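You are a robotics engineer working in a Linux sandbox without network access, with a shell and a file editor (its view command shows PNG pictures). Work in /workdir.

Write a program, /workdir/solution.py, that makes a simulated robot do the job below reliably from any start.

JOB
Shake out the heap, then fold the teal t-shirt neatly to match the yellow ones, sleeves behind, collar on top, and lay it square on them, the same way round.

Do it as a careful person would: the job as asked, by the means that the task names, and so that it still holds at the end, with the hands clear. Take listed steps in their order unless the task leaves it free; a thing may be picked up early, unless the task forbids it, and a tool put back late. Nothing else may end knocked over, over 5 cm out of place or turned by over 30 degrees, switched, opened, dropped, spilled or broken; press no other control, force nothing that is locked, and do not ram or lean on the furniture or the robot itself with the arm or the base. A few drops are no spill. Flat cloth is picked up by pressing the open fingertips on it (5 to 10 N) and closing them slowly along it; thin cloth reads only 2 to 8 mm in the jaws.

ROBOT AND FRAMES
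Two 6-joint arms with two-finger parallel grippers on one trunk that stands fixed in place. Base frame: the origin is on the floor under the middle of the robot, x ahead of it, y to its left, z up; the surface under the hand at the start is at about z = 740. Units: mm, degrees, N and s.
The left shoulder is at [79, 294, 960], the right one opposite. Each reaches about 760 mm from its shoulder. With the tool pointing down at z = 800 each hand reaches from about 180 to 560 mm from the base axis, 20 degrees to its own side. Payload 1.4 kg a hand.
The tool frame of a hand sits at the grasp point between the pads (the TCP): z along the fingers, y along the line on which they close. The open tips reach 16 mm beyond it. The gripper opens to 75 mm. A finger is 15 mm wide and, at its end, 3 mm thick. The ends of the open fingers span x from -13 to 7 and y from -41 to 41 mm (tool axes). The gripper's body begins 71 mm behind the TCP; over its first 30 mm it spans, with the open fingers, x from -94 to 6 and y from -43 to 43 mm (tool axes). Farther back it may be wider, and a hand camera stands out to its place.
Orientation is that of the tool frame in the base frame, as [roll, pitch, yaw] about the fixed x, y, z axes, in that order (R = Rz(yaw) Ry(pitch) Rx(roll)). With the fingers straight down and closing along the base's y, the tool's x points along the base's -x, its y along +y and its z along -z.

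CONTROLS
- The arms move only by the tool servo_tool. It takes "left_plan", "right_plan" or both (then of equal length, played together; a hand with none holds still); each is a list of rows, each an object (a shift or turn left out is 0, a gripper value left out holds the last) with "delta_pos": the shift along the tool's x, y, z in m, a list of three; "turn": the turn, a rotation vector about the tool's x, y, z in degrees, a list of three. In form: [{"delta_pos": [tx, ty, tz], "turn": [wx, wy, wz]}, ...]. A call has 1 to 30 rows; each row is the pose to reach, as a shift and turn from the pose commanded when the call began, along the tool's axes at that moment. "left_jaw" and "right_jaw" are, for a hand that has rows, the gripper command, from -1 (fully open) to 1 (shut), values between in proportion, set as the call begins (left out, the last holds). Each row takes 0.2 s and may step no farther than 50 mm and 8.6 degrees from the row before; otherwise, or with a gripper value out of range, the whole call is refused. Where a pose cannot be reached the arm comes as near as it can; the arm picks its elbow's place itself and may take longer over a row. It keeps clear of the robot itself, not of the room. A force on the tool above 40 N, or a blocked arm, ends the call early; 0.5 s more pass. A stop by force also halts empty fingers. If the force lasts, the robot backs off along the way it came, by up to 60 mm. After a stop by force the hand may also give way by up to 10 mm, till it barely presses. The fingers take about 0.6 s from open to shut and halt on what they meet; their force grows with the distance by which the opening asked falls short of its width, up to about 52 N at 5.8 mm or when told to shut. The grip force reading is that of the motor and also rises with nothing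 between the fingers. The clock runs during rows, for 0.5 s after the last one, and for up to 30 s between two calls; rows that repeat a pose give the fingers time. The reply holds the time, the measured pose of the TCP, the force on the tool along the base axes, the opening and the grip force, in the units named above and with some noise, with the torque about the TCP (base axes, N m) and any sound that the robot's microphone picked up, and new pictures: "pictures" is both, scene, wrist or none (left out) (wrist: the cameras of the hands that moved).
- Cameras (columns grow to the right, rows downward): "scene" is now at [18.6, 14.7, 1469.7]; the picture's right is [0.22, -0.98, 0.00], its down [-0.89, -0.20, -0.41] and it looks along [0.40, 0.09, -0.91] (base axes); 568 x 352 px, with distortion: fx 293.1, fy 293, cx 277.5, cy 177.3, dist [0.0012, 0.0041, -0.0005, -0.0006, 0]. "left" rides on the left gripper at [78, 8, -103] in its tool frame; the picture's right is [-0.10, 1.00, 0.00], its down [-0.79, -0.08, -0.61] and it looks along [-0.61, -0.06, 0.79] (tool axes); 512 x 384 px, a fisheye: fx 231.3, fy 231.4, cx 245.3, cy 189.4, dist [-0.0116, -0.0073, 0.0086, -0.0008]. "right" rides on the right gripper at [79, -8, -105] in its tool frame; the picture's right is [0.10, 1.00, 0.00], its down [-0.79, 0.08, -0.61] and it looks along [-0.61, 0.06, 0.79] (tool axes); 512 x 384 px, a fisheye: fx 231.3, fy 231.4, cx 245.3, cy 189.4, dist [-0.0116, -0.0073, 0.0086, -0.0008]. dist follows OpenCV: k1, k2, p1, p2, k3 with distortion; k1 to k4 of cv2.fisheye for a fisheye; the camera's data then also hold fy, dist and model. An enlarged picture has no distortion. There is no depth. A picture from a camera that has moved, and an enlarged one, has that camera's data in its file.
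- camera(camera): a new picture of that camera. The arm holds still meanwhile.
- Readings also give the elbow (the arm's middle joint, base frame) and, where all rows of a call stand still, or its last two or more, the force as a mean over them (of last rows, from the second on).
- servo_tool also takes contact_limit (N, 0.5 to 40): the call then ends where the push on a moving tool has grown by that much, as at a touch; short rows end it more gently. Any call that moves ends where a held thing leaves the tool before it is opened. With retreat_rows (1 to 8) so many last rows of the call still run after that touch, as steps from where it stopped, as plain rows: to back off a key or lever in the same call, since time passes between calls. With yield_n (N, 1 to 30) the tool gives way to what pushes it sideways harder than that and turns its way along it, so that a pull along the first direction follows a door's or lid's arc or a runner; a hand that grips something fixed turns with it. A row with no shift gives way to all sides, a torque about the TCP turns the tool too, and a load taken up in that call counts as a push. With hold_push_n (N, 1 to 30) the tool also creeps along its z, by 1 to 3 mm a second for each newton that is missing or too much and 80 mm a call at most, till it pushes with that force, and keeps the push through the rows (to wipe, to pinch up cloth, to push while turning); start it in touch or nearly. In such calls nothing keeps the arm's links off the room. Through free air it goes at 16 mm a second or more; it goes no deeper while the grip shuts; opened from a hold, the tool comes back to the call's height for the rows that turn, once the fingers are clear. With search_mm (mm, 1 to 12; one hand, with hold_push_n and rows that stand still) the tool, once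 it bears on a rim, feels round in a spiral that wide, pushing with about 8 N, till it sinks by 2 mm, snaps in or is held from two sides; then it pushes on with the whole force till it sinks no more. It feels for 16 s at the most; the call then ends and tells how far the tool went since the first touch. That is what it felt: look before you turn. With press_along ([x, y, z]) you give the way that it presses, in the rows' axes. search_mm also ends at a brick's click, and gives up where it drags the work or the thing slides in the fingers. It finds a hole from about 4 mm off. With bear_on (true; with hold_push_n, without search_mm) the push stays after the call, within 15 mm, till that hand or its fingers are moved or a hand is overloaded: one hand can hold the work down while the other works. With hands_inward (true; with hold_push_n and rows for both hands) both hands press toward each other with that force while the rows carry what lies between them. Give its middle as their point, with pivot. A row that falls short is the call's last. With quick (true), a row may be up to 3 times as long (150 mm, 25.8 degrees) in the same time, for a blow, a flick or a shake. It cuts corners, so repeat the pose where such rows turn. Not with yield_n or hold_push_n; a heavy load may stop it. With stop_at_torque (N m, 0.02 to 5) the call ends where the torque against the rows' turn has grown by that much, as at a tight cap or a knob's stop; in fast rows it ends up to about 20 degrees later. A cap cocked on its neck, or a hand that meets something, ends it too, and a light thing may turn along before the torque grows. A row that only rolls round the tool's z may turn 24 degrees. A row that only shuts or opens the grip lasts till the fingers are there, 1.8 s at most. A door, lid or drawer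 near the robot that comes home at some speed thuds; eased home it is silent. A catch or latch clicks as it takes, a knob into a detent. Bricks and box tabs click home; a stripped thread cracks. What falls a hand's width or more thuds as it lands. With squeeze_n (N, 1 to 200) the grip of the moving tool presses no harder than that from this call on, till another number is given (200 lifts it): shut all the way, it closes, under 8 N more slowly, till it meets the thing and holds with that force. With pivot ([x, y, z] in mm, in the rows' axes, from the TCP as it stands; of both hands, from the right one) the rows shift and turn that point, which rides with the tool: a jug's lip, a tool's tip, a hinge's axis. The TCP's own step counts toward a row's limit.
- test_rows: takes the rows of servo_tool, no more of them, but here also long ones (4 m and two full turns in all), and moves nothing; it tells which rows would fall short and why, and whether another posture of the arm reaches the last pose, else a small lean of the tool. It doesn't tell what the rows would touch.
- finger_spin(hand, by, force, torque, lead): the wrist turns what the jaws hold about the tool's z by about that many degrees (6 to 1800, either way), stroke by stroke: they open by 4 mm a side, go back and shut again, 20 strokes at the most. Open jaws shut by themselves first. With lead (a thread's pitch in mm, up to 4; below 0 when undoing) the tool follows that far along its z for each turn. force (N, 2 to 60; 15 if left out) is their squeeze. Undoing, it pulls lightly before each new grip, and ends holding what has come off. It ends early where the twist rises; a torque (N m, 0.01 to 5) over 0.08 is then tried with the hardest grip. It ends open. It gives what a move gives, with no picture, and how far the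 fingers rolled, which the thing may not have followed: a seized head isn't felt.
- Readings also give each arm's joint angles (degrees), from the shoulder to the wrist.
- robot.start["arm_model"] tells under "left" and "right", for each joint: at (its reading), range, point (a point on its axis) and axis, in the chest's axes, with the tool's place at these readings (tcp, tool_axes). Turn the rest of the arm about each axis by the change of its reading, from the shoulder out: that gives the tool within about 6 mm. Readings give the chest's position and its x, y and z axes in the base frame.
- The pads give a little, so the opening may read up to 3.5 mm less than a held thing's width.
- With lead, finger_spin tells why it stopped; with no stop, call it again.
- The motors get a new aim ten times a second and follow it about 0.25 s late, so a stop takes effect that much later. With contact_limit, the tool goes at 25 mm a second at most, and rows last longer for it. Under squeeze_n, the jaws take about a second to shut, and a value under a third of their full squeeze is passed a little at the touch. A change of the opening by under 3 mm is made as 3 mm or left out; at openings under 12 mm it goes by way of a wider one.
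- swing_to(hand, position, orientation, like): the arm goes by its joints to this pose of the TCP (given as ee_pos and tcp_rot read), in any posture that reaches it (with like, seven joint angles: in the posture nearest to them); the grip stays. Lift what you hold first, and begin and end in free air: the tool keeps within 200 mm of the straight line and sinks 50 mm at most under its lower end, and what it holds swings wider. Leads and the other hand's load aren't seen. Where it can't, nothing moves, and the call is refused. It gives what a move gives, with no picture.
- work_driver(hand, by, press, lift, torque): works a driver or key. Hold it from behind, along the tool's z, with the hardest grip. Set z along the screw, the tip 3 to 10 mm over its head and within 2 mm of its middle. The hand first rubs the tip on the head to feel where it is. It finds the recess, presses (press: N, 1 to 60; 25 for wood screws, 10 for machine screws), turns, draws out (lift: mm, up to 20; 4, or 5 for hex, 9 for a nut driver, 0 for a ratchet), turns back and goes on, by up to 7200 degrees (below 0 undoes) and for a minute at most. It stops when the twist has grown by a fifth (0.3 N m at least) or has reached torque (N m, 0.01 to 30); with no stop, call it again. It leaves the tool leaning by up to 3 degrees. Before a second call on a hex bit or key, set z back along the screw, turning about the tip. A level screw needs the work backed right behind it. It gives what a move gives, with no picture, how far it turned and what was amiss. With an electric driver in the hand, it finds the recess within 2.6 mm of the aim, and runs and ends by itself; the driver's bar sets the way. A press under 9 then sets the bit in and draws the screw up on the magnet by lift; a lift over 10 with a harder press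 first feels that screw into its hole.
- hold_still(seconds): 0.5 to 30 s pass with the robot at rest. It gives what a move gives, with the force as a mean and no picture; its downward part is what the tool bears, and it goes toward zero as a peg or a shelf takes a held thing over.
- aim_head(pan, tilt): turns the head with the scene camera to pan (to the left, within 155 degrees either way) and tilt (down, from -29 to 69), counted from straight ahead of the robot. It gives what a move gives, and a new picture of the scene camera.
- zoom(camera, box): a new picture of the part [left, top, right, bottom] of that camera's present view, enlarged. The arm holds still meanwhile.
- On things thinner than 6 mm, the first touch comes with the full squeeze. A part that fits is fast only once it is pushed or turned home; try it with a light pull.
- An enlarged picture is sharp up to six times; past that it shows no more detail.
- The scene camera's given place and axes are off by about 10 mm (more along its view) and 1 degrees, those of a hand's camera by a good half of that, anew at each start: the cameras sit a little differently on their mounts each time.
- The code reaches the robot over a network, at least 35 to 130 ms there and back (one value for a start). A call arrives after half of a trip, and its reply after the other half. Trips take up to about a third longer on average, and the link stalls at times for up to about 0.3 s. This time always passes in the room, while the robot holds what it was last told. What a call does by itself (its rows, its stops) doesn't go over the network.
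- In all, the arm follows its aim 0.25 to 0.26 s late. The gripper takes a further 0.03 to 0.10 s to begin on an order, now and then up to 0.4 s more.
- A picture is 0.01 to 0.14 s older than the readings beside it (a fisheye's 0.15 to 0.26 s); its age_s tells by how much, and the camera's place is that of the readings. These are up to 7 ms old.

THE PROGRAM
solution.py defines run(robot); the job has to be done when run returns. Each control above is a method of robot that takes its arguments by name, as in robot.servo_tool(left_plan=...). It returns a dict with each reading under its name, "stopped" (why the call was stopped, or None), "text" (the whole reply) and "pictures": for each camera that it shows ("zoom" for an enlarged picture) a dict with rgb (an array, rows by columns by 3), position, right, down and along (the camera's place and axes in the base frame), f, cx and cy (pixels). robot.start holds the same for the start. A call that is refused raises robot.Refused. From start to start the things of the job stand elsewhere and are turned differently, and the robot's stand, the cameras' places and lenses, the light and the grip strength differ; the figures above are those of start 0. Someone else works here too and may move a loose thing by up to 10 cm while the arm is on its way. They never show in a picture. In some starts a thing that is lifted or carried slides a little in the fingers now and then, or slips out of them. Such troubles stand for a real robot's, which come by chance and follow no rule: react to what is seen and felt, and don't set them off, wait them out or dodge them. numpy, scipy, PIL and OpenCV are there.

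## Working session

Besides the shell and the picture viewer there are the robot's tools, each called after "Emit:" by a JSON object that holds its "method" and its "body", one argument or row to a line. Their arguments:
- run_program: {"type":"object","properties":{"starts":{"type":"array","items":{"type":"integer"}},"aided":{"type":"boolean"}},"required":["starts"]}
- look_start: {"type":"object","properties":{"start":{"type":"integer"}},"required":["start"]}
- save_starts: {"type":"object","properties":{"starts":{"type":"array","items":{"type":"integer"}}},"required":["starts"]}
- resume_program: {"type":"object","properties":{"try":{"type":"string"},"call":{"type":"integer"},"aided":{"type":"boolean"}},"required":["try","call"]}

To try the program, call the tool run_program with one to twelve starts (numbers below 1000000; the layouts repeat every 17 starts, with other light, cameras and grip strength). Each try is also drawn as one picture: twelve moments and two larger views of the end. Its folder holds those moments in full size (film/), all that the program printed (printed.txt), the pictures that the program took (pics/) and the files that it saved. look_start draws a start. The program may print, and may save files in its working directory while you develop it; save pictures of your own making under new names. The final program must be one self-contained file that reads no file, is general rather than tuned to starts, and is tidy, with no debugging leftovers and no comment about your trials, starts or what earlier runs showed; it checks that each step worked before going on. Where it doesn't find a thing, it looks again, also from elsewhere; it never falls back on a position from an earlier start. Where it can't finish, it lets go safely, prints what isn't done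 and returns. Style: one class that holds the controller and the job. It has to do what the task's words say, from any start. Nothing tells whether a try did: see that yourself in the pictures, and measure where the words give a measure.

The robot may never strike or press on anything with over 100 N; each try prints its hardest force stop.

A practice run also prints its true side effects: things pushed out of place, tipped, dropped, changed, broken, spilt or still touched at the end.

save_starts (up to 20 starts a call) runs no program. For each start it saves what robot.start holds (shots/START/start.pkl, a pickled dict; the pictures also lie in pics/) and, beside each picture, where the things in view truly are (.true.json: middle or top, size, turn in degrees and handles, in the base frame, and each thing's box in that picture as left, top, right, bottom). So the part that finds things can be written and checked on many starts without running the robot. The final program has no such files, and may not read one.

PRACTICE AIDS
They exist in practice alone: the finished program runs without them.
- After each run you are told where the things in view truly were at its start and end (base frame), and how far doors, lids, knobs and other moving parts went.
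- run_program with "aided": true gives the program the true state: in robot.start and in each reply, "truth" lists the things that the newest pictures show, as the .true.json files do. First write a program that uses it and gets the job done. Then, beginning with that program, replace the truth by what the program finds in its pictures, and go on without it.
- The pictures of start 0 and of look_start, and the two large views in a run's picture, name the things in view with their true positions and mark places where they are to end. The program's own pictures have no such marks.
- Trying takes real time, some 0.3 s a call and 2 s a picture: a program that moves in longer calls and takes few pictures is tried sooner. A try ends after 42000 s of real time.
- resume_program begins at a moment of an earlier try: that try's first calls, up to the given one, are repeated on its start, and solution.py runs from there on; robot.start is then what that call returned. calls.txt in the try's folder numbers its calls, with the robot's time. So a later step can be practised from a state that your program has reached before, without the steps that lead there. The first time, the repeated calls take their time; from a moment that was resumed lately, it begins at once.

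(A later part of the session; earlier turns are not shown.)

```bash
cd /workdir/dev; cat p_geom.py p_shape.py p_vis.py p_ctl.py
```

```text
import re

import cv2
import numpy as np
from scipy import ndimage
from scipy.optimize import least_squares
from scipy.spatial.transform import Rotation

HANDS = ("left", "right")
SIDE = {"left": 1, "right": -1}
OTHER = {"left": "right", "right": "left"}
TABLE = 740.0
UP = np.array([0.0, 0.0, 1.0])

# The robot's own build (mm): fingertip in the tool frame, base plate, arm links.
TIP = np.array([-3.0, 0.0, 16.0])
PLATE_BACK, PLATE_FRONT, PLATE_HALF, PLATE_TOP = -78.6, 163.6, 434.1, 856.5
UPPER_ARM, FOREARM, ELBOW_SET, WRIST_LINK = 264.0, 245.0, 60.0, 74.0
JOINT_GIVE = 1 / np.array([80e3, 80e3, 80e3, 40e3, 30e3, 30e3])  # radians per N mm
HAND_BALLS = np.array(
    [[-44, 0, -115, 32], [78, 0, -103, 22], [44, 0, -116, 12], [0, -22, 0, 6], [0, 22, 0, 6],
     [-28, -25, -40, 12], [-28, 25, -40, 12]]
    + [[x, y, -88, 18] for x in (-76, -44, -12) for y in (-28, 28)], float)
RADII = np.r_[[42] * 3, [33] * 7, [36] * 2, HAND_BALLS[:, 3]]
YAWS, TILTS, ROLLS = np.arange(-180, 180, 10.0), np.arange(-40, 91, 5.0), np.arange(-50, 51, 10.0)


def unit(angle):
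    return np.array([np.cos(np.radians(angle)), np.sin(np.radians(angle))])


def heading(vector):
    return float(np.degrees(np.arctan2(vector[1], vector[0])))


def wrap(angle, period=360.0):
    return (angle + period / 2) % period - period / 2


def at(xy, height):
    """The point that lies so high over the table."""
    return np.array([xy[0], xy[1], TABLE + height], float)


def orient(yaw=0.0, tilt=0.0, roll=0.0):
    """Fingers down, their tips leaning by tilt toward yaw. Without roll they close level."""
    angles = np.stack(np.broadcast_arrays(yaw, -np.asarray(tilt, float), roll), -1)
    return Rotation.from_euler("ZYX", angles, degrees=True).as_matrix() @ np.diag([-1.0, 1.0, -1.0])


def posture(hand, tip, rot):
    """For many hand orientations: the room left to the joints' ends, and balls that cover the arm."""
    tcp, x, z = tip - rot @ TIP, rot[..., 0], rot[..., 2]
    base = np.array([60.0, 300.0 * SIDE[hand], 960.0])
    wrist = tcp - 44.0 * x - 166.3 * z
    radius = np.linalg.norm((wrist - base)[:, :2], axis=1)
    out = (wrist - base) * [1, 1, 0] / radius[:, None]

    def link(angle):
        return out * np.sin(angle)[:, None] + UP * np.cos(angle)[:, None]

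    pitch = np.arctan2((z * out).sum(1), z[:, 2]) % (2 * np.pi)
    fourth = wrist - WRIST_LINK * link(pitch)
    shoulder = base + 20.0 * out
    ahead, height = ((fourth - shoulder) * out).sum(1), fourth[:, 2] - base[2]
    span, fore = np.hypot(ahead, height), np.hypot(FOREARM, ELBOW_SET)
    bend = np.arccos(np.clip((span**2 - UPPER_ARM**2 - fore**2) / (2 * UPPER_ARM * fore), -1, 1))
    q2 = np.arctan2(ahead, height) - np.arctan2(fore * np.sin(bend), UPPER_ARM + fore * np.cos(bend))
    q3 = bend + np.arctan2(ELBOW_SET, FOREARM)
    q5 = np.arcsin(np.clip((z * np.cross(UP, out)).sum(1), -1, 1))
    under = link(pitch + np.pi / 2)
    q6 = np.arctan2((np.cross(under, x) * z).sum(1), (under * x).sum(1))
    joints = np.degrees([q2, q3, pitch - q2 - q3, q5, q6])
    room = np.min([(UPPER_ARM + fore - 3 - span) / 2, 100 - np.abs(joints[0] - 15), 172 - joints[1],
                   87 - np.abs(joints[2]), 82 - np.abs(joints[3]), 115 - np.abs(joints[4])], axis=0)
    elbow = shoulder + UPPER_ARM * link(q2) + ELBOW_SET * link(q2 + q3 - np.pi / 2)
    balls = [shoulder + (elbow - shoulder) * s for s in (0.5, 0.75, 1.0)]
    balls += [elbow + (fourth - elbow) * s for s in np.linspace(0.15, 1, 7)]
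    balls += [wrist, wrist - 60.0 * under]
    on_hand = tcp[:, None] + np.einsum("nij,kj->nki", rot, HAND_BALLS[:, :3])
    return room, np.concatenate([np.stack(balls, 1), on_hand], 1)


def way(tip, yaw, yaw_play=None, tilt=0.0, tilt_play=25.0, roll_play=25.0, period=180.0):
    """A point of a fingertip's track, with the wished orientation and how far it may stray (degrees).

    yaw is the direction of the ridge of cloth between the fingers, either way round.
    """
    def wish(yaws, tilts, rolls):
        cost = ((tilts - tilt) / tilt_play) ** 2 + (rolls / roll_play) ** 2
        return cost if yaw_play is None else cost + (wrap(yaws, period) / yaw_play) ** 2

    return np.asarray(tip, float), yaw, wish


# The t-shirt's pattern (mm): u runs from the hem to the collar, v across it.
HALF_PATTERN = np.array([[0, 166.5], [262.6, 166.6], [247.8, 203.9], [336.7, 259.9], [348.1, 250.5], [400.2, 159.1],
                         [437.5, 66.2], [449, 54.3], [437.9, 36.8], [432.6, 0]])
PATTERN = np.vstack([HALF_PATTERN, HALF_PATTERN[-2::-1] * [1, -1]])
PRINT = np.array([[279.6, 17.2], [300.7, -23.7], [245.0, 54.3], [243.0, -53.7]])  # the moon and the stars
LENGTH, MIDDLE = 430.0, np.array([215.0, 0.0])
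# The outline of a folded t-shirt on the pile, about its middle, and the pile's height.
HALF_PILE = np.array([[-114, 70], [-100, 83], [0, 89], [75, 91], [86, 80], [89, 62], [98, 50], [90, 25], [88, 0]], float)
PILE, PILE_HEIGHT = np.vstack([HALF_PILE, HALF_PILE[-2::-1] * [1, -1]]), 40.0
CELL = 1.5
MAP_X, MAP_Y = np.arange(100, 820, CELL), np.arange(-480, 800, CELL)
MAP = np.stack(np.meshgrid(MAP_X, MAP_Y, indexing="ij"), -1)


def axes_of(angle):
    return np.stack([unit(angle), unit(angle + 90)], 1)


def to_base(pose, points):
    """Pattern coordinates to the base frame. A pose is x and y of the middle, the heading and two stretches (%)."""
    return (np.asarray(points, float) - MIDDLE) * (1 + pose[3:] / 100) @ axes_of(pose[2]).T + pose[:2]


def to_pattern(pose, points):
    return (np.asarray(points, float) - pose[:2]) @ axes_of(pose[2]) / (1 + pose[3:] / 100) + MIDDLE


def outside(polygon, points):
    """How far points lie outside a clockwise polygon; below zero inside."""
    edges = np.roll(polygon, -1, 0) - polygon
    offsets = points[:, None] - polygon
    share = np.clip((offsets * edges).sum(-1) / (edges * edges).sum(-1), 0, 1)
    distance = np.linalg.norm(offsets - share[..., None] * edges, axis=-1).min(1)
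    above = offsets[..., 1] > 0
    cross = edges[:, 0] * offsets[..., 1] - edges[:, 1] * offsets[..., 0]
    crossings = (above != np.roll(above, -1, 1)) & ((cross > 0) == above)
    return np.where(crossings.sum(1) % 2, -distance, distance)


def largest(mask):
    count, labels, stats, _ = cv2.connectedComponentsWithStats(mask.astype(np.uint8))
    return labels == 1 + stats[1:, cv2.CC_STAT_AREA].argmax() if count > 1 else np.zeros(mask.shape, bool)


def teal(rgb):
    colour = cv2.GaussianBlur(rgb.astype(np.float32), (0, 0), 0.7) + 4
    return ((colour[..., 1] + colour[..., 2]) / 2 - colour[..., 0]) / colour.mean(-1) > 0.35


def yellow(rgb):
    red, green, blue = np.moveaxis(cv2.GaussianBlur(rgb.astype(np.float32), (0, 0), 0.7) + 4, -1, 0)
    return (green > 1.7 * blue) & (red > green) & (red < 1.7 * green) & (red > 40)


class View:
    """A picture with its camera's geometry; mount is the camera's error on its mount (degrees, mm)."""

    def __init__(self, picture, mount=np.zeros(6)):
        self.picture, self.rgb = picture, picture["rgb"]
        axes = np.stack([picture["right"], picture["down"], picture["along"]], 1)
        self.position = picture["position"] + axes @ mount[3:]
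        self.axes = axes @ Rotation.from_rotvec(mount[:3], degrees=True).as_matrix()

    def project(self, points):
        c = self.picture
        x, y, z = np.moveaxis((np.asarray(points, float) - self.position) @ self.axes, -1, 0)
        k = c.get("dist")
        if c.get("model") == "fisheye":
            r = np.hypot(x, y) + 1e-9
            t = np.arctan2(r, z)
            gain = t * np.polyval([k[3], k[2], k[1], k[0], 1], t * t) / r
            x, y = x * gain, y * gain
        else:
            x, y = x / np.maximum(z, 1), y / np.maximum(z, 1)
            if k is not None:
                r = np.minimum(x * x + y * y, 4)
                gain = np.polyval([k[4], k[1], k[0], 1], r)
                x, y = (x * gain + 2 * k[2] * x * y + k[3] * (r + 2 * x * x),
                        y * gain + 2 * k[3] * x * y + k[2] * (r + 2 * y * y))
        return np.stack([c["f"] * x + c["cx"], c.get("fy", c["f"]) * y + c["cy"]], -1)

    def sample(self, points):
        """The colours seen at a grid of points; black outside the picture."""
        pixels = self.project(points).astype(np.float32)
        return cv2.remap(self.rgb, pixels[..., 0], pixels[..., 1], cv2.INTER_LINEAR)

    def rays(self, pixels):
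        """The directions, in the camera's own axes, in which a fisheye sees these pixels."""
        c, angles = self.picture, np.linspace(0, 1.5, 150)
        flat = (pixels - np.array([c["cx"], c["cy"]])) / [c["f"], c["fy"]]
        radius = np.linalg.norm(flat, axis=1) + 1e-9
        angle = np.interp(radius, angles * np.polyval([*c["dist"][::-1], 1], angles**2), angles)
        return np.c_[flat * (np.sin(angle) / radius)[:, None], np.cos(angle)]


class Trouble(Exception):
    """A step did not go as planned."""


class ShirtFolder:
    def __init__(self, robot):
        self.robot = robot
        self.reply = robot.start
        self.command = {h: self.measured(h) for h in HANDS}
        self.adrift = set()
        self.arm_model = robot.start.get("arm_model") or ARM_MODEL(robot)
        self.mount, self.hand_mounts = np.zeros(6), {h: np.zeros(6) for h in HANDS}
        self.errors = {h: np.zeros(3) for h in HANDS}
        self.table_axes, self.table_near, self.table_far, self.table_right = np.eye(2), 170.0, 620.0, -100.0

    # ------------------------------------------------------------------ motion

    def measured(self, hand):
        rot = Rotation.from_euler("xyz", self.reply[hand + "_tcp_rot"], degrees=True).as_matrix()
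        return np.array(self.reply[hand + "_ee_pos"], float) + rot @ TIP, rot

    def rows(self, hand, poses):
        tip, rot = self.command[hand]
        return [{"delta_pos": (rot.T @ (p - r @ TIP - tip + rot @ TIP) / 1000).tolist(),
                 "turn": Rotation.from_matrix(rot.T @ r).as_rotvec(degrees=True).tolist()} for p, r in poses]

    def play(self, paths, opening=None, **options):
        """Send one pose a row; raises Trouble where an arm was stopped or fell well short."""
        done, count = 0, len(next(iter(paths.values())))
        while done < count:
            call, last = dict(options), min(done + 30, count)
            for hand, poses in paths.items():
                call[hand + "_plan"] = self.rows(hand, poses[done:last])
                width = opening.get(hand) if isinstance(opening, dict) else opening
                if width is not None:
                    call[hand + "_jaw"] = 1 - width / 37.5
            self.reply = self.robot.servo_tool(**call)
            short = re.findall(r"out of reach.*?row (\d+).*?short by ([\d.]+) mm and ([\d.]+) deg", self.reply["text"])
            if self.reply["stopped"] or "out of reach" in self.reply["text"]:
                self.adrift.update(paths)
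                note('SHORT', self.reply["stopped"], [l for l in self.reply["text"].splitlines() if 'reach' in l])
                if self.reply["stopped"] or not short or max(float(v) for found in short for v in found[1:]) > 15:
                    self.command.update({h: self.measured(h) for h in paths})
                    raise Trouble(self.reply["stopped"] or "a hand could not reach its place")
                last = done + int(short[0][0])
            self.command.update({h: poses[last - 1] for h, poses in paths.items()})
            done = last

    def move(self, routes, step=46.0, rest=0, **options):
        """Take the hands together through their poses, in rows of at most step mm."""
        limit = 24.0 if options.get("quick") else 8.2
        paths, last = {h: [] for h in routes}, {h: self.command[h] for h in routes}
        for goals in zip(*routes.values()):
            goals = dict(zip(routes, goals))
            turns = {h: Rotation.from_matrix(goals[h][1] @ last[h][1].T).as_rotvec() for h in routes}
            count = 1
            for hand in routes:
                angle = np.linalg.norm(turns[hand])
                reach = np.linalg.norm(goals[hand][0] - last[hand][0]) + 16.5 * angle
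                count = max(count, int(np.ceil(max(reach / step, np.degrees(angle) / limit))))
            for hand in routes:
                tip, rot = last[hand]
                paths[hand] += [(tip + (goals[hand][0] - tip) * s, Rotation.from_rotvec(turns[hand] * s).as_matrix() @ rot)
                                for s in np.arange(1, count + 1) / count]
            last = goals
        self.play({h: paths[h] + [last[h]] * rest for h in routes}, **options)

    def jaws(self, hands, opening):
        self.play({h: [self.command[h]] for h in hands}, opening)

    def holds(self, hand):
        return 1.4 < self.reply[hand + "_width"] < 25

    def resting_place(self, hand, watched=None):
        """Where the hand waits: aside, or wherever its arm hides the least of a watched spot from the head."""
        places = [np.array([310.0, 490.0 * SIDE[hand], 970.0])]
        if watched is None or hand == "right":
            return places[0]
        places += [np.array([x, y, z], float) for x, y, z in ((250, 570, 980), (350, 200, 990), (330, 80, 990), (280, -20, 960))]
        eye = self.head.position

        def in_sight(place):
            balls = posture(hand, place, orient(heading(place - [60, 300, 0]), 15)[None])[1][0]
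            scale = (eye[2] - TABLE - PILE_HEIGHT) / (eye[2] - balls[:, 2])
            shadows = eye[:2] + (balls[:, :2] - eye[:2]) * scale[:, None]
            return np.maximum(170 - np.linalg.norm(shadows - watched, axis=1) + RADII * scale, 0).sum()

        return min(places, key=in_sight)

    def rest_track(self, hand, tip, yaw, watched=None):
        """From tip out to the hand's resting place."""
        home = self.resting_place(hand, watched)
        middle = np.r_[max((tip[0] + home[0]) / 2, 280), (tip[1] + home[1]) / 2, max(tip[2], 920)]
        return [way(middle, yaw, tilt=15), way(home, yaw, tilt=15)]

    def park(self, watched=None):
        """Lift the hands and take them aside, and take up exact commands again after a stop."""
        tracks = {}
        for hand in HANDS:
            tip = self.command[hand][0]
            tracks[hand] = self.rest_track(hand, tip, 0, watched)
            if np.linalg.norm(tracks[hand][-1][0] - tip) < 25:
                del tracks[hand]
                continue
            lifted = np.r_[max(tip[0], 215), tip[1], max(tip[2], min(tip[2] + 100, 900))]
            tracks[hand].insert(0, way(lifted, 0))
        if tracks:
            self.move(self.plan(tracks)[0])
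        for hand in sorted(self.adrift):
            tip, rot = self.command[hand]
            angles = Rotation.from_matrix(rot).as_euler("xyz", degrees=True)
            self.reply = self.robot.swing_to(hand=hand, position=(tip - rot @ TIP).tolist(), orientation=angles.tolist())
            self.adrift.discard(hand)
```

```bash
cd /workdir/dev; cat p_plan.py p_op.py p_hand.py
```

```text
    # ------------------------------------------------------------------ planning

    def clearance(self, balls):
        """How far each posture keeps from the table, the wall, the side counter and the robot's base."""
        hand, radii = balls[:, 10:], RADII[10:]
        x, y, z = hand[..., 0], hand[..., 1], hand[..., 2]
        plate = np.hypot(np.maximum(x - PLATE_FRONT, 0), np.maximum(np.abs(z - PLATE_TOP + 8) - 8, 0))
        column = np.hypot(np.hypot(x - 60, np.abs(y) - 300), np.maximum(z - 980, 0)) - 68
        depth = balls[..., :2] @ self.table_axes[:, 0]
        counter = np.max([depth[:, 10:] - self.table_near, 380 - y, z - 925], axis=0)
        floor = np.where(radii > 15, z - TABLE, np.inf)
        near = (np.min([plate, column, counter, floor], axis=0) - radii).min(1)
        return np.minimum(near, (self.table_far + 5 - depth - RADII).min(1))

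    def plan(self, tracks, start=None):
        """Choose the hands' orientations along tracks of way() points; returns the poses and a cost.

        A dynamic programme over a grid of orientations keeps each hand near its wishes, within
        reach and clear of the room; the hands are planned in turn to keep clear of each other.
        """
        start = self.command if start is None else start
        grid = np.stack(np.meshgrid(YAWS, TILTS, ROLLS, indexing="ij"), -1)
        shape, grid = grid.shape[:3], grid.reshape(-1, 3)
        rots = orient(*grid.T)
        steps = [(wrap(YAWS[:, None] - YAWS) / 14) ** 2, ((TILTS[:, None] - TILTS) / 14) ** 2,
                 ((ROLLS[:, None] - ROLLS) / 14) ** 2]
        layers = {}
        for hand, track in tracks.items():
            layers[hand] = []
            for tip, yaw, wish in track:
                keep = np.nonzero(wish(*grid.T) < 60)[0]
                rot = Rotation.from_euler("z", yaw, degrees=True).as_matrix() @ rots[keep]
                room, balls = posture(hand, tip, rot)
                cost = wish(*grid[keep].T) + 20 * np.maximum(2 - room, 0) + 0.3 * np.maximum(7 - room, 0)
                if not layers[hand] and hand in start:
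                    turn = np.arccos(np.clip(((rot * start[hand][1]).sum((1, 2)) - 1) / 2, -1, 1))
                    cost += (np.degrees(turn) / 20) ** 2
                good = cost < cost.min() + 120
                keep, rot, balls, cost = keep[good], rot[good], balls[good], cost[good]
                cost += 4 * np.maximum(10 - self.clearance(balls), 0)
                layers[hand].append((keep, rot, balls.astype(np.float32), cost))

        def solve(hand, others, margin):
            total, history = np.zeros(shape), []
            for (keep, _, balls, cost), other in zip(layers[hand], others):
                for axis, step in enumerate(steps):
                    total = np.moveaxis((np.moveaxis(total, axis, -1)[..., None] + step).min(-2), -1, axis)
                here = total.ravel()[keep] + cost
                live = np.nonzero(here < here.min() + 150)[0]
                if other is not None:
                    flat = balls[live].reshape(-1, 3)
                    square = (flat**2).sum(1)[:, None] + (other**2).sum(1) - 2 * flat @ other.T
                    gap = (np.sqrt(np.maximum(square, 0)) - RADII).min(1).reshape(len(live), -1) - RADII
                    here[live] += margin * np.maximum(16 - gap.min(1), 0)
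                total = np.full(shape, 1e9)
                total.ravel()[keep[live]] = here[live]
                history.append(total.ravel())
            picks = [history[-1].argmin()]
            for earlier in history[-2::-1]:
                i, j, k = np.unravel_index(picks[0], shape)
                picks.insert(0, (earlier + (steps[0][i][:, None, None] + steps[1][j][:, None] + steps[2][k]).ravel()).argmin())
            return [np.searchsorted(layer[0], p) for layer, p in zip(layers[hand], picks)], history[-1].min()

        count = len(next(iter(tracks.values())))
        bodies = {h: [None] * count for h in HANDS}
        for hand in set(start) - set(tracks):
            bodies[hand] = [posture(hand, start[hand][0], start[hand][1][None])[1][0]] * count
        picks, costs = {}, {}
        for margin in (0.1, 0.6, 3.0) if len(tracks) > 1 else (3.0,):
            for hand in tracks:
                picks[hand], costs[hand] = solve(hand, bodies[OTHER[hand]], margin)
                bodies[hand] = [layer[2][i] for layer, i in zip(layers[hand], picks[hand])]
        poses = {h: [(point[0], layer[1][i]) for point, layer, i in zip(tracks[h], layers[h], picks[h])] for h in tracks}
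        return poses, sum(costs.values())

    # ------------------------------------------------------------------ handling cloth

    def give(self, hand, force):
        """The shift and turn that must be commanded beyond a touch for the soft arm to press so hard on the table."""
        model, tip = self.arm_model[hand], self.measured(hand)[0]
        rot, origin, columns = np.eye(3), np.array(self.reply["chest position"], float), []
        for before, now, point, axis in zip(model["at"], self.reply[hand + "_joint angles"], model["point"], model["axis"]):
            if any(axis):
                columns.append(np.r_[np.cross(rot @ axis, tip - origin - rot @ point), rot @ axis])
                turn = Rotation.from_rotvec(np.multiply(axis, now - before), degrees=True).as_matrix()
                origin, rot = origin + rot @ (point - turn @ point), rot @ turn
        jacobian = np.array(columns).T
        motion = jacobian @ (JOINT_GIVE * jacobian[2] * -force)
        return motion[:3], Rotation.from_rotvec(motion[3:]).as_matrix()

    def plan_grip(self, tracks, start=None):
        """Plan to reach the first point of each track, follow the track and draw back."""
        whole = {}
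        for hand, track in tracks.items():
            (first, yaw, wish), (last, last_yaw, _) = track[0], track[-1]
            over = np.r_[max(first[0], 215), first[1], first[2] + 100]
            middle = (self.command[hand][0] + over) / 2
            middle[0], middle[2] = max(middle[0], 260), max(middle[2], 900)
            clear = np.r_[max(last[0], 215), last[1], last[2] + 70]
            whole[hand] = [way(middle, yaw, tilt=10), way(over, yaw), (first + 40 * UP, yaw, wish), *track, way(clear, last_yaw),
                           *self.rest_track(hand, clear, last_yaw)]
        return self.plan(whole, start)

    def take_aim(self, goals, height):
        """From just above their goals, see where the hands truly are; returns the goals as the arms will read them."""
        aims = {}
        for hand, (tip, rot) in goals.items():
            seen = self.locate(hand, height)
            note('  aim', hand[0], None if seen is None else (seen[0], Rotation.from_matrix(rot.T @ seen[1] @ rot).as_rotvec(degrees=True)), self.quality)
            if seen is not None:
                self.errors[hand] = seen[0]
                slope = (seen[1] @ self.measured(hand)[1])[2, 1]
                across = np.cross(rot[:, 1], UP)
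                level = Rotation.from_rotvec(across * np.clip(rot[2, 1] - slope, -0.07, 0.07)).as_matrix() @ rot
                if posture(hand, tip, level[None])[0][0] > 1:
                    rot = level
            aims[hand] = tip - self.errors[hand], rot
        return aims

    def pinch(self, aims, opening, force=9.0):
        """Press the open fingertips on the cloth and close them along it; a hand that misses tries again."""
        for attempt in range(3):
            for rise in (10.0, 2.0):
                self.move({h: [(tip + rise * UP + (self.command[h][0] - self.measured(h)[0]) * [1, 1, 0], rot)]
                           for h, (tip, rot) in aims.items()}, step=25, opening=opening + 8 * attempt)
            self.log(' low', aims)
            press = {}
            for hand, (tip, rot) in aims.items():
                shift, turn = self.give(hand, force + 3 * attempt)
                lag = np.clip(self.measured(hand)[0][2] - tip[2] - 2, 0, 20)
                press[hand] = [(self.command[hand][0] - lag * UP + shift, turn @ rot)]
            self.move(press, step=20)
            self.log(' press', aims)
            self.jaws(aims, 0)
            self.log(' shut', aims)
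            note('   off', {h: self.measured(h)[0] - aims[h][0] for h in aims})
            self.move({h: [(tip + 2 * UP, rot)] for h, (tip, rot) in aims.items()}, step=25)
            aims = {h: aim for h, aim in aims.items() if not self.holds(h)}
            if not aims:
                return
            self.move({h: [(tip + 25 * UP, rot)] for h, (tip, rot) in aims.items()}, opening=opening + 8 * attempt + 8)
        raise Trouble("the fingers closed on nothing")

    def handle(self, tracks, opening=30.0, step=30.0, peeks=(), release=45.0, height=2.0, force=9.0, watched=None):
        """Pinch the cloth at the first point of each track, lead it along, let go and park."""
        poses, cost = self.plan_grip(tracks)
        note('plan', round(cost), {h: [ang(r) for p, r in poses[h][3:-3]] for h in poses})
        self.move({h: p[:3] for h, p in poses.items()}, opening=opening, rest=2, pictures="wrist")
        poses = {h: p[1:] for h, p in poses.items()}
        self.pinch(self.take_aim({h: p[2] for h, p in poses.items()}, height), opening, force)
        poses = {h: [(tip - self.errors[h], rot) for tip, rot in p[:-2]] + p[-2:] for h, p in poses.items()}
        first = 3
        for k in peeks:
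            self.move({h: p[first:k + 3] for h, p in poses.items()}, step=step)
            first = k + 3
            self.log('at%d' % k, poses)
            self.peek('peek')
        if first < len(next(iter(poses.values()))) - 3:
            self.move({h: p[first:-3] for h, p in poses.items()}, step=step)
        self.log('end', poses)
        self.jaws(poses, release)
        self.move({h: p[-3:None if watched is None else -2] for h, p in poses.items()})
        self.park(watched)

    def calibrate_hand(self, hand):
        """Find how a hand's camera sits on its mount from where it sees the open fingertips."""
        picture, (tip, rot) = self.reply["pictures"][hand], self.measured(hand)
        corners = np.array([tip + rot @ [10.0, side * (self.reply[hand + "_width"] / 2 + 1.5), -1.0] for side in (-1, 1)])
        shade = np.log(picture["rgb"].max(-1).astype(np.float32) + 10)
        found = []
        for side, (u, v) in zip((-1, 1), View(picture).project(corners).astype(int)):
            wedge = np.array([[-2, 0], [2, 0], [2 + 13, 18], [-4.5, 18]]) * [side, 1] + [16, 8]
            pattern = cv2.fillPoly(np.ones((25 * 4, 33 * 4), np.float32), [np.int32(wedge * 4 + 2)], 0)
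            pattern = cv2.GaussianBlur(cv2.resize(pattern, (33, 25), interpolation=cv2.INTER_AREA), (0, 0), 0.7)
            score = cv2.matchTemplate(shade[v - 45:v + 55, u - 50:u + 50], pattern, cv2.TM_CCOEFF_NORMED)
            if score.max() < 0.7:
                return
            peak = np.maximum(score - score.max() + 0.02, 0)
            found.append(np.array(ndimage.center_of_mass(peak))[::-1] + [u - 50 + 16, v - 45 + 8])
        fit = least_squares(lambda mount: np.r_[(View(picture, mount).project(corners) - found).ravel(),
                                                0.5 * mount / [0.6, 0.6, 0.6, 6, 6, 6]], np.zeros(6))
        if fit.cost < 4:
            self.hand_mounts[hand] = fit.x

    def locate(self, hand, height=2.0):
        """How the fingertips truly lie against their reading: a shift and a turn, or None if it can't be told.

        The cloth's outline in the hand's picture is matched to the head camera's last map of it.
        """
        self.quality = None
        view, tip = View(self.reply["pictures"][hand], self.hand_mounts[hand]), self.measured(hand)[0]
        cloth = cv2.morphologyEx(teal(view.rgb).astype(np.uint8), cv2.MORPH_OPEN, np.ones((5, 5), np.uint8))
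        cloth = ndimage.binary_fill_holes(cloth)
        red = cv2.GaussianBlur(view.rgb[..., 0].astype(np.float32), (0, 0), 0.8)
        rows, columns = (index[::3] for index in np.nonzero(cloth & ~ndimage.binary_erosion(cloth)))
        inward = np.stack([g[rows, columns] for g in np.gradient(cv2.GaussianBlur(cloth.astype(np.float32), (0, 0), 2))], 1)[:, ::-1]
        inward /= np.linalg.norm(inward, axis=1)[:, None] + 1e-6
        pixels, offsets = np.c_[columns, rows], np.arange(-3, 6.1, 0.5)
        probe = (pixels[:, None] - inward[:, None] * offsets[:, None]).astype(np.float32)
        line = cv2.remap(red, probe[..., 0], probe[..., 1], cv2.INTER_LINEAR) if len(pixels) else np.zeros((0, len(offsets)))
        rise = np.maximum(np.gradient(line, axis=1), 0) ** 2 + 1e-6
        pixels = pixels - inward * ((rise * offsets).sum(1) / rise.sum(1))[:, None]
        rays = view.rays(pixels[line[:, -1] > 1.5 * line[:, 0] + 25]) @ view.axes.T
        rays = rays[rays[:, 2] < -0.25]
        if len(rays) < 40:
            return None

        def gaps(error):
            turn = Rotation.from_rotvec(error[3:], degrees=True)
            eye, seen = tip + error[:3] + turn.apply(view.position - tip), turn.apply(rays)
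            reach = (TABLE + height - eye[2]) / np.minimum(seen[:, 2], -0.05)
            cells = (eye[:2] + seen[:, :2] * reach[:, None] - MAP[0, 0]).T / CELL
            return ndimage.map_coordinates(self.rim_distance, cells, order=1, mode="nearest") / (1 + (reach / 300) ** 2)

        def misfit(error, scale):
            return np.r_[np.arctan(gaps(error) / scale) * (30 / len(rays)) ** 0.5, error / [7, 7, 4, 2.5, 2.5, 3]]

        error = np.zeros(6)
        for scale in (8.0, 3.0, 1.5):
            error = least_squares(misfit, error, args=(scale,), x_scale=[3, 3, 3, 1, 1, 1]).x
        self.quality = (np.abs(gaps(error)) < 2.5).mean(), len(rays)
        if self.quality[0] < 0.6 or np.linalg.norm(error[:3]) > 30:
            return None
        return error[:3], Rotation.from_rotvec(error[3:], degrees=True).as_matrix()
```

```bash
cd /workdir/dev; cat p_see.py p_see2.py p_pile.py x_dbg.py x_top.py x_run.py
```

```text
    # ------------------------------------------------------------------ seeing

    def calibrate(self):
        """Find how the head camera sits on its mount from the edges of the robot's own base plate."""
        pictures = []
        for pan, tilt in ((-35, 64), (45, 64), (8, 69)):
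            self.reply = self.robot.aim_head(pan=pan, tilt=tilt)
            pictures.append(self.reply["pictures"]["scene"])
        corners = np.array([[PLATE_FRONT, -PLATE_HALF, PLATE_TOP], [PLATE_FRONT, PLATE_HALF, PLATE_TOP],
                            [PLATE_BACK, PLATE_HALF, PLATE_TOP], [PLATE_BACK, -PLATE_HALF, PLATE_TOP]])
        sides = [(corners[i], corners[(i + 1) % 4], n) for i, n in enumerate((90, 40, 90, 40))]
        rim = np.vstack([np.linspace(a, b, n + 2)[1:-1] for a, b, n in sides])
        outward = np.vstack([np.tile(np.cross(b - a, UP) / np.linalg.norm(b - a), (n, 1)) for a, b, n in sides])

        def edge_points(picture, reach):
            view = View(picture, self.mount)
            pixels = view.project(rim)
            along = view.project(rim + np.cross(UP, outward)) - pixels
            normal = along[:, ::-1] * [-1, 1] / np.linalg.norm(along, axis=1)[:, None]
            offsets = np.arange(-reach - 3, reach + 3.1, 0.25)
            probe = (pixels[:, None] + normal[:, None] * offsets[:, None]).astype(np.float32)
            green = cv2.GaussianBlur(view.rgb[..., 1].astype(np.float32), (0, 0), 0.7)
            line = cv2.remap(green, probe[..., 0], probe[..., 1], cv2.INTER_CUBIC, borderMode=cv2.BORDER_REPLICATE)
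            rise = (line[:, 16:-8] - line[:, 8:-16]) * (line[:, 24:] > 1.5 * line[:, :-24] + 10)
            best = rise.argmax(1)
            found = pixels + normal * offsets[12 + best][:, None]
            good = (rise.max(1) > 12) & (best > 0) & (best < rise.shape[1] - 1)
            good &= ((found > 5) & (found < np.array(green.shape[::-1]) - 6)).all(1)
            return picture, rim[good], found[good], normal[good]

        def misfit(mount, seen):
            gaps = [((View(p, mount).project(points) - found) * normal).sum(1) for p, points, found, normal in seen]
            return np.concatenate(gaps + [0.3 * mount / [1, 1, 1, 10, 10, 15]])

        for reach in (26, 12, 5, 2):
            seen = [edge_points(p, reach) for p in pictures]
            fit = least_squares(misfit, self.mount, args=(seen,), loss="cauchy", f_scale=reach / 6,
                                x_scale=[1, 1, 1, 10, 10, 10])
            self.mount = fit.x
        if (np.abs(fit.fun) < 0.7).sum() < 120:
            raise Trouble("the base plate was not seen well enough to calibrate the head camera")
        return View(pictures[-1], self.mount)

    def find_table(self, view):
        """The table's far, right and near edges, as offsets along its own axes."""
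        depths, sides = np.arange(60.0, 860, 2), np.arange(-520.0, 560, 2)

        def slopes(angle):
            axes = np.stack([unit(angle), unit(angle + 90)], 1)
            flat = np.stack(np.meshgrid(depths, sides, indexing="ij"), -1) @ axes.T
            colour = view.sample(np.dstack([flat, np.full(flat.shape[:2], TABLE)])).astype(np.float32) + 1
            bare = (colour.min(-1) > 0.62 * colour.max(-1)) & (colour.max(-1) > 40) & (flat[..., 0] > 195)
            bare = cv2.erode(bare.astype(np.uint8), np.ones((9, 9), np.uint8))
            gray = cv2.GaussianBlur(np.log(colour[..., 0]), (0, 0), 1.0)
            return axes, bare, [np.clip(g, -0.015, 0.015) * bare for g in np.gradient(gray)]

        def far_edge(angle):
            darker = -slopes(angle)[2][0][:, sides > -200].mean(1) * (depths > 520)
            return darker.max(), angle, depths[darker.argmax()]

        angle = max(far_edge(a) for a in np.arange(-30, 31, 2.0))[1]
        _, angle, self.table_far = max(far_edge(a) for a in angle + np.arange(-1.5, 1.6, 0.5))
        self.table_axes, bare, (deeper, leftward) = slopes(angle)
        top = (depths > self.table_far - 380) & (depths < self.table_far - 10)
        self.table_right = sides[(leftward[top].mean(0) * (sides < 50)).argmax()]
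        front = np.abs(deeper[:, sides > self.table_right]).sum(1) / (bare[:, sides > self.table_right].sum(1) + 60)
        front *= (depths < self.table_far - 480) & (depths > self.table_far - 540)
        self.table_near = depths[front.argmax()] if front.max() > 0.004 else self.table_far - 520

    def enlarge(self, points):
        """An enlarged picture from the head camera that shows these points."""
        pixels = self.head.project(points)
        size = np.array(self.head.rgb.shape[1::-1])
        low, high = np.clip(pixels.min(0), 0, size - 20), np.clip(pixels.max(0), 20, size)
        self.reply = self.reply | self.robot.zoom(camera="scene", box=[int(v) for v in (*low, *high)])
        return View(self.reply["pictures"]["zoom"], self.mount)

    def top_view(self, low, high, height=2.0):
        """The table between two corners as seen from above, on the map's grid, and which cells are hidden."""
        view = self.enlarge([at((x, y), height) for x in (low[0], high[0]) for y in (low[1], high[1])])
        points = np.dstack([MAP, np.full(MAP.shape[:2], TABLE + height)])
        rgb = view.sample(points)
        share = (PLATE_TOP - TABLE - height) / (view.position[2] - TABLE - height)
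        over = MAP + (view.position[:2] - MAP) * share
        hidden = (over[..., 0] < PLATE_FRONT + 3) & (np.abs(over[..., 1]) < PLATE_HALF + 3) | (rgb.max(-1) == 0)
        return rgb, hidden

    def see_cloth(self, height=2.0):
        """The teal cloth from above: its colours, its cells and the points of its visible outline."""
        points = np.dstack([MAP, np.full(MAP.shape[:2], TABLE)])
        self.reply = self.reply | self.robot.camera(camera="scene")
        self.head = View(self.reply["pictures"]["scene"], self.mount)
        on_table = np.abs(MAP @ self.table_axes[:, 0] - self.table_far + 300) < 305
        rough = largest(teal(self.head.sample(points)) & on_table)
        if rough.sum() * CELL**2 < 4000:
            raise Trouble("the teal t-shirt is not in view")
        rgb, hidden = self.top_view(MAP[rough].min(0) - 25, MAP[rough].max(0) + 25, height)
        cells = teal(rgb) & on_table
        cells = ndimage.binary_dilation(ndimage.binary_fill_holes(largest(cells)), np.ones((3, 3)))
        rim = max(cv2.findContours(cells.astype(np.uint8), cv2.RETR_EXTERNAL, cv2.CHAIN_APPROX_NONE)[0], key=len)[::3, 0, ::-1]
        rim = rim[~ndimage.binary_dilation(hidden, iterations=4)[tuple(rim.T)]]
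        self.rim_distance = CELL * (ndimage.distance_transform_edt(~cells) - ndimage.distance_transform_edt(cells))
        return rgb, cells, MAP[tuple(rim.T)]

    @staticmethod
    def find_print(rgb, cells):
        """The pose of the shirt's chest by its print, and the marks that were seen (pattern, base); or None."""
        inner = ndimage.binary_erosion(cells, iterations=3)
        moon = largest(yellow(rgb) & inner)
        if moon.sum() * CELL**2 < 1100:
            return None
        red = rgb[..., 0].astype(float)
        labels, count = ndimage.label((red > 2.2 * np.median(red[inner]) + 15) & inner & ~ndimage.binary_dilation(moon, iterations=2))
        stars = np.array([MAP[labels == i].mean(0) for i in range(1, count + 1) if 45 < (labels == i).sum() * CELL**2 < 450])
        centre, best = MAP[moon].mean(0), None
        for star in stars:
            angle = heading(star - centre) - heading(PRINT[1] - PRINT[0])
            gaps = np.linalg.norm((centre + (PRINT[1:] - PRINT[0]) @ axes_of(angle).T)[:, None] - stars, axis=-1)
            seen = gaps.min(1) < 14
            if seen[0] and seen.sum() > (1 if best is None else len(best[0]) - 1):
                best = PRINT[np.r_[True, seen]], np.vstack([centre, stars[gaps.argmin(1)[seen]]])
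        if best is None:
            return None
        own, found = (points - points.mean(0) for points in best)
        angle = np.degrees(np.arctan2((own[:, 0] * found[:, 1] - own[:, 1] * found[:, 0]).sum(), (own * found).sum()))
        return np.r_[best[1].mean(0) + axes_of(angle) @ (MIDDLE - best[0].mean(0)), angle, 0, 0], best

    @staticmethod
    def fit_shirt(rim, pose, marks):
        """Fit the pattern, less what is folded under, to the outline and the print.

        Returns the pose, the creases and how far each point of the outline lies outside that shape. The
        creases map a side (1, -1) to its v at the hem and the shoulder, and 0 to the cross fold's u at v = -95 and 95.
        """
        u, v = to_pattern(pose, rim).T
        creases = {}
        for side in (1, -1):
            if (side * v).max() < 205:
                edge = side * v[(side * v > 50) & (np.abs(u - 320) < 60)]
                creases[side] = np.full(2, np.median(edge) if len(edge) else 95.0)
        if u.min() > 110:
            creases[0] = np.full(2, np.percentile(u, 10))

        def gaps(values):
            points = to_pattern(values[:5], rim)
            (u, v), beyond = points.T, outside(PATTERN, points)
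            for side, (first, second) in zip(creases, values[5:].reshape(-1, 2)):
                line = side * v - first - (second - first) * u / LENGTH if side else first + (second - first) * (v + 95) / 190 - u
                beyond = np.maximum(beyond, line)
            return beyond

        def misfit(values, scale):
            return np.r_[np.arctan(gaps(values) / scale) * (40 / len(rim)) ** 0.5, (to_base(values[:5], marks[0]) - marks[1]).ravel() / 4,
                         values[3:5] / 2.5, (values[5:] - start[5:]) / 100]

        values = start = np.concatenate([pose, *creases.values()])
        for scale in (12.0, 4.0):
            values = least_squares(misfit, values, args=(scale,)).x
        return values[:5], dict(zip(creases, values[5:].reshape(-1, 2))), gaps(values)

    def face(self, spot):
        """Turn the head to a spot on the table."""
        tilt = np.degrees(np.arctan2(730, np.hypot(*spot)))
        self.reply = self.robot.aim_head(pan=round(heading(spot)), tilt=round(min(tilt + 4, 69)))
        self.head = View(self.reply["pictures"]["scene"], self.mount)

    def rough_pile(self, view):
        """The map cells that show the yellow pile; the yellow in the teal shirt's print is left out."""
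        rgb = view.sample(np.dstack([MAP, np.full(MAP.shape[:2], TABLE + PILE_HEIGHT - 2)]))
        on_table = np.abs(MAP @ self.table_axes[:, 0] - self.table_far + 270) < 275
        return largest(yellow(rgb) & on_table & ~ndimage.binary_fill_holes(teal(rgb)))

    @staticmethod
    def fit_pile(rgb, cells, hidden):
        """The middle of the top yellow shirt and the heading of its collar, and the share of its outline that fits."""
        rim = max(cv2.findContours(cells.astype(np.uint8), cv2.RETR_EXTERNAL, cv2.CHAIN_APPROX_NONE)[0], key=len)[::3, 0, ::-1]
        rim = MAP[tuple(rim[~ndimage.binary_dilation(hidden, iterations=4)[tuple(rim.T)]].T)]
        seen = MAP[cells][::40]

        def gaps(pose, points):
            return outside(PILE, (points - pose[:2]) @ axes_of(pose[2]))

        def misfit(pose, scale):
            return np.r_[np.arctan(gaps(pose, rim) / scale), np.maximum(gaps(pose, seen) - 10, 0) / 20]

        def collar(pose):
            angles = np.linspace(-55, 55, 23)
            arcs = [np.c_[96 - radius * np.cos(np.radians(angles)), radius * np.sin(np.radians(angles))] for radius in np.arange(48, 78, 2.0)]
            places = (np.array(arcs) @ axes_of(pose[2]).T + pose[:2] - MAP[0, 0]) / CELL
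            shade = np.median(ndimage.map_coordinates(np.log(rgb[..., 0] + 5.0), np.moveaxis(places, -1, 0), order=1), axis=1)
            return ((shade[:-6] + shade[6:]) / 2 - shade[3:-3]).max()

        fits = []
        for angle in range(-180, 180, 45):
            pose = np.r_[MAP[cells].mean(0) + 10 * unit(angle), angle]
            for scale in (15.0, 4.0):
                fit = least_squares(misfit, pose, args=(scale,), max_nfev=15)
                pose = fit.x
            fits.append((fit.cost / len(rim) - 3 * collar(pose), pose, collar(pose)))
        fits.sort(key=lambda fit: fit[0])
        _, pose, _ = fits[0]
        note('pile', [(round(a, 2), round(wrap(b[2])), round(c, 3)) for a, b, c in fits[:4]])
        return np.r_[pose[:2], wrap(pose[2])], (np.abs(gaps(pose, rim)) < 6).sum() * 3 * CELL / 700

    def find_pile(self):
        self.face((400, 400))
        cells = self.rough_pile(self.head)
        if cells.sum() * CELL**2 < 6000:
            raise Trouble("the yellow pile is not in view")
        centre = MAP[cells].mean(0)
        self.park(centre)
        self.face(centre)
        rgb, hidden = self.top_view(centre - 190, centre + 190, PILE_HEIGHT - 2)
        pile, share = self.fit_pile(rgb, ndimage.binary_fill_holes(largest(yellow(rgb))), hidden)
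        note('PILE', pile, share, [t for t in self.reply.get('truth', []) if 'yellow' in t['name']][:1])
        self.snap('pile', rgb, marks=PILE @ axes_of(pile[2]).T + pile[:2])
        return pile

    # ---- development only
    def log(self, tag, hands=()):
        o = '%s t=%.1f real=%.0f' % (tag, self.reply['time'], time.time() - T0)
        for h in hands:
            p, R = self.measured(h)
            o += ' | %s p=%s d=%s F=%s w=%.1f' % (h[0], np.round(p).astype(int), np.round(p - self.command[h][0]).astype(int),
                np.round(self.reply[h + '_ft_force']).astype(int), self.reply[h + '_width'])
        note(o)

    def snap(self, tag, rgb, pose=None, folds={}, marks=()):
        im = np.ascontiguousarray(rgb[..., ::-1])
        px = lambda p: np.round(((np.asarray(p) - MAP[0, 0]) / CELL)[..., ::-1] * 8).astype(np.int32)
        if pose is not None:
            cv2.polylines(im, [px(to_base(pose, PATTERN))], True, (0, 0, 255), 1, cv2.LINE_AA, 3)
            for s, (a, b) in folds.items():
                cv2.polylines(im, [px(to_base(pose, [[0, s * a], [LENGTH, s * b]] if s else [[a, -95], [b, 95]]))], False, (255, 0, 255), 1, cv2.LINE_AA, 3)
        for m in marks:
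            cv2.circle(im, tuple(int(v) for v in px(m[:2])), 20, (0, 255, 255), 1, cv2.LINE_AA, 3)
        im = np.ascontiguousarray(im[::-1, ::-1])
        self.count = getattr(self, 'count', 0) + 1
        cv2.imwrite('top%02d_%s.jpg' % (self.count, tag), im)

    def peek(self, tag):
        self.reply = self.reply | self.robot.zoom(camera='scene', box=[100, 40, 460, 290])
        self.count = getattr(self, 'count', 0) + 1
        cv2.imwrite('top%02d_%s.jpg' % (self.count, tag), self.reply['pictures']['zoom']['rgb'][..., ::-1])

    def truth(self):
        for t in self.reply.get('truth', []):
            if 'teal' in t['name']:
                note('  truth %s' % {k: t[k] for k in t if k not in ('name', 'corners')})


import time
T0 = time.time()
np.set_printoptions(suppress=True, precision=1, linewidth=200)


def note(*a):
    with open('log.txt', 'a') as f:
        print(*a, file=f)


def ang(R):
    a = Rotation.from_matrix(R @ np.diag([-1, 1, -1.])).as_euler('ZYX', degrees=True)
    return '%d/%d/%d' % (round(a[0]), round(-a[1]), round(a[2]))


def ARM_MODEL(robot):
    return {'left': {'at': [16.33, 13.46, 0.0, 89.55, 77.15, 90.2, 15.82], 'range': [[-148.0, 173.0], [-88.0, 118.0], [0.0, 0.0], [2.0, 175.0], [-88.0, 88.0], [2.0, 178.0], [-118.0, 118.0]], 'point': [[60.0, 300.0, -40.9], [79.2, 294.4, 0.0], [79.2, 294.4, 0.0], [138.1, 277.1, 256.8], [380.2, 206.1, 260.1], [417.9, 195.1, 186.0], [379.9, 206.4, 150.8]], 'axis': [[0.0, 0.0, -1.0], [0.2812, 0.9596, 0.0], [0.0, 0.0, 0.0], [0.2812, 0.9596, 0.0], [0.2812, 0.9596, 0.0], [0.9596, -0.2812, -0.0027], [0.0017, -0.0041, 1.0]], 'slides': [False, False, False, False, False, False, False], 'tcp': [335.7, 207.3, 19.9], 'tool_axes': [[-1.0, 0.0091, 0.0017], [0.0091, 1.0, 0.004], [-0.0017, 0.0041, -1.0]]},
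            'right': {'at': [45.63, 19.59, 0.0, 79.8, 80.64, 90.58, 44.89], 'range': [[-148.0, 173.0], [-88.0, 118.0], [0.0, 0.0], [2.0, 175.0], [-88.0, 88.0], [2.0, 178.0], [-118.0, 118.0]], 'point': [[60.0, -300.0, -40.9], [74.0, -285.7, 0.0], [74.0, -285.7, 0.0], [135.9, -222.4, 248.7], [311.7, -42.6, 268.0], [339.4, -14.5, 193.9], [312.0, -43.0, 158.7]], 'axis': [[0.0, 0.0, 1.0], [-0.7148, 0.6993, 0.0], [0.0, 0.0, 0.0], [-0.7148, 0.6993, 0.0], [-0.7148, 0.6993, 0.0], [-0.6993, -0.7148, 0.0005], [0.0068, -0.0074, -1.0]], 'slides': [False, False, False, False, False, False, False], 'tcp': [268.9, -44.5, 27.4], 'tool_axes': [[-0.9999, -0.0129, -0.0067], [-0.0129, 0.9999, -0.0075], [0.0068, -0.0074, -1.0]]}}


def run(robot):
    c = ShirtFolder(robot)
    try:
        c.job()
    except Trouble as e:
        note('TROUBLE', e)
        c.peek('trouble')
```

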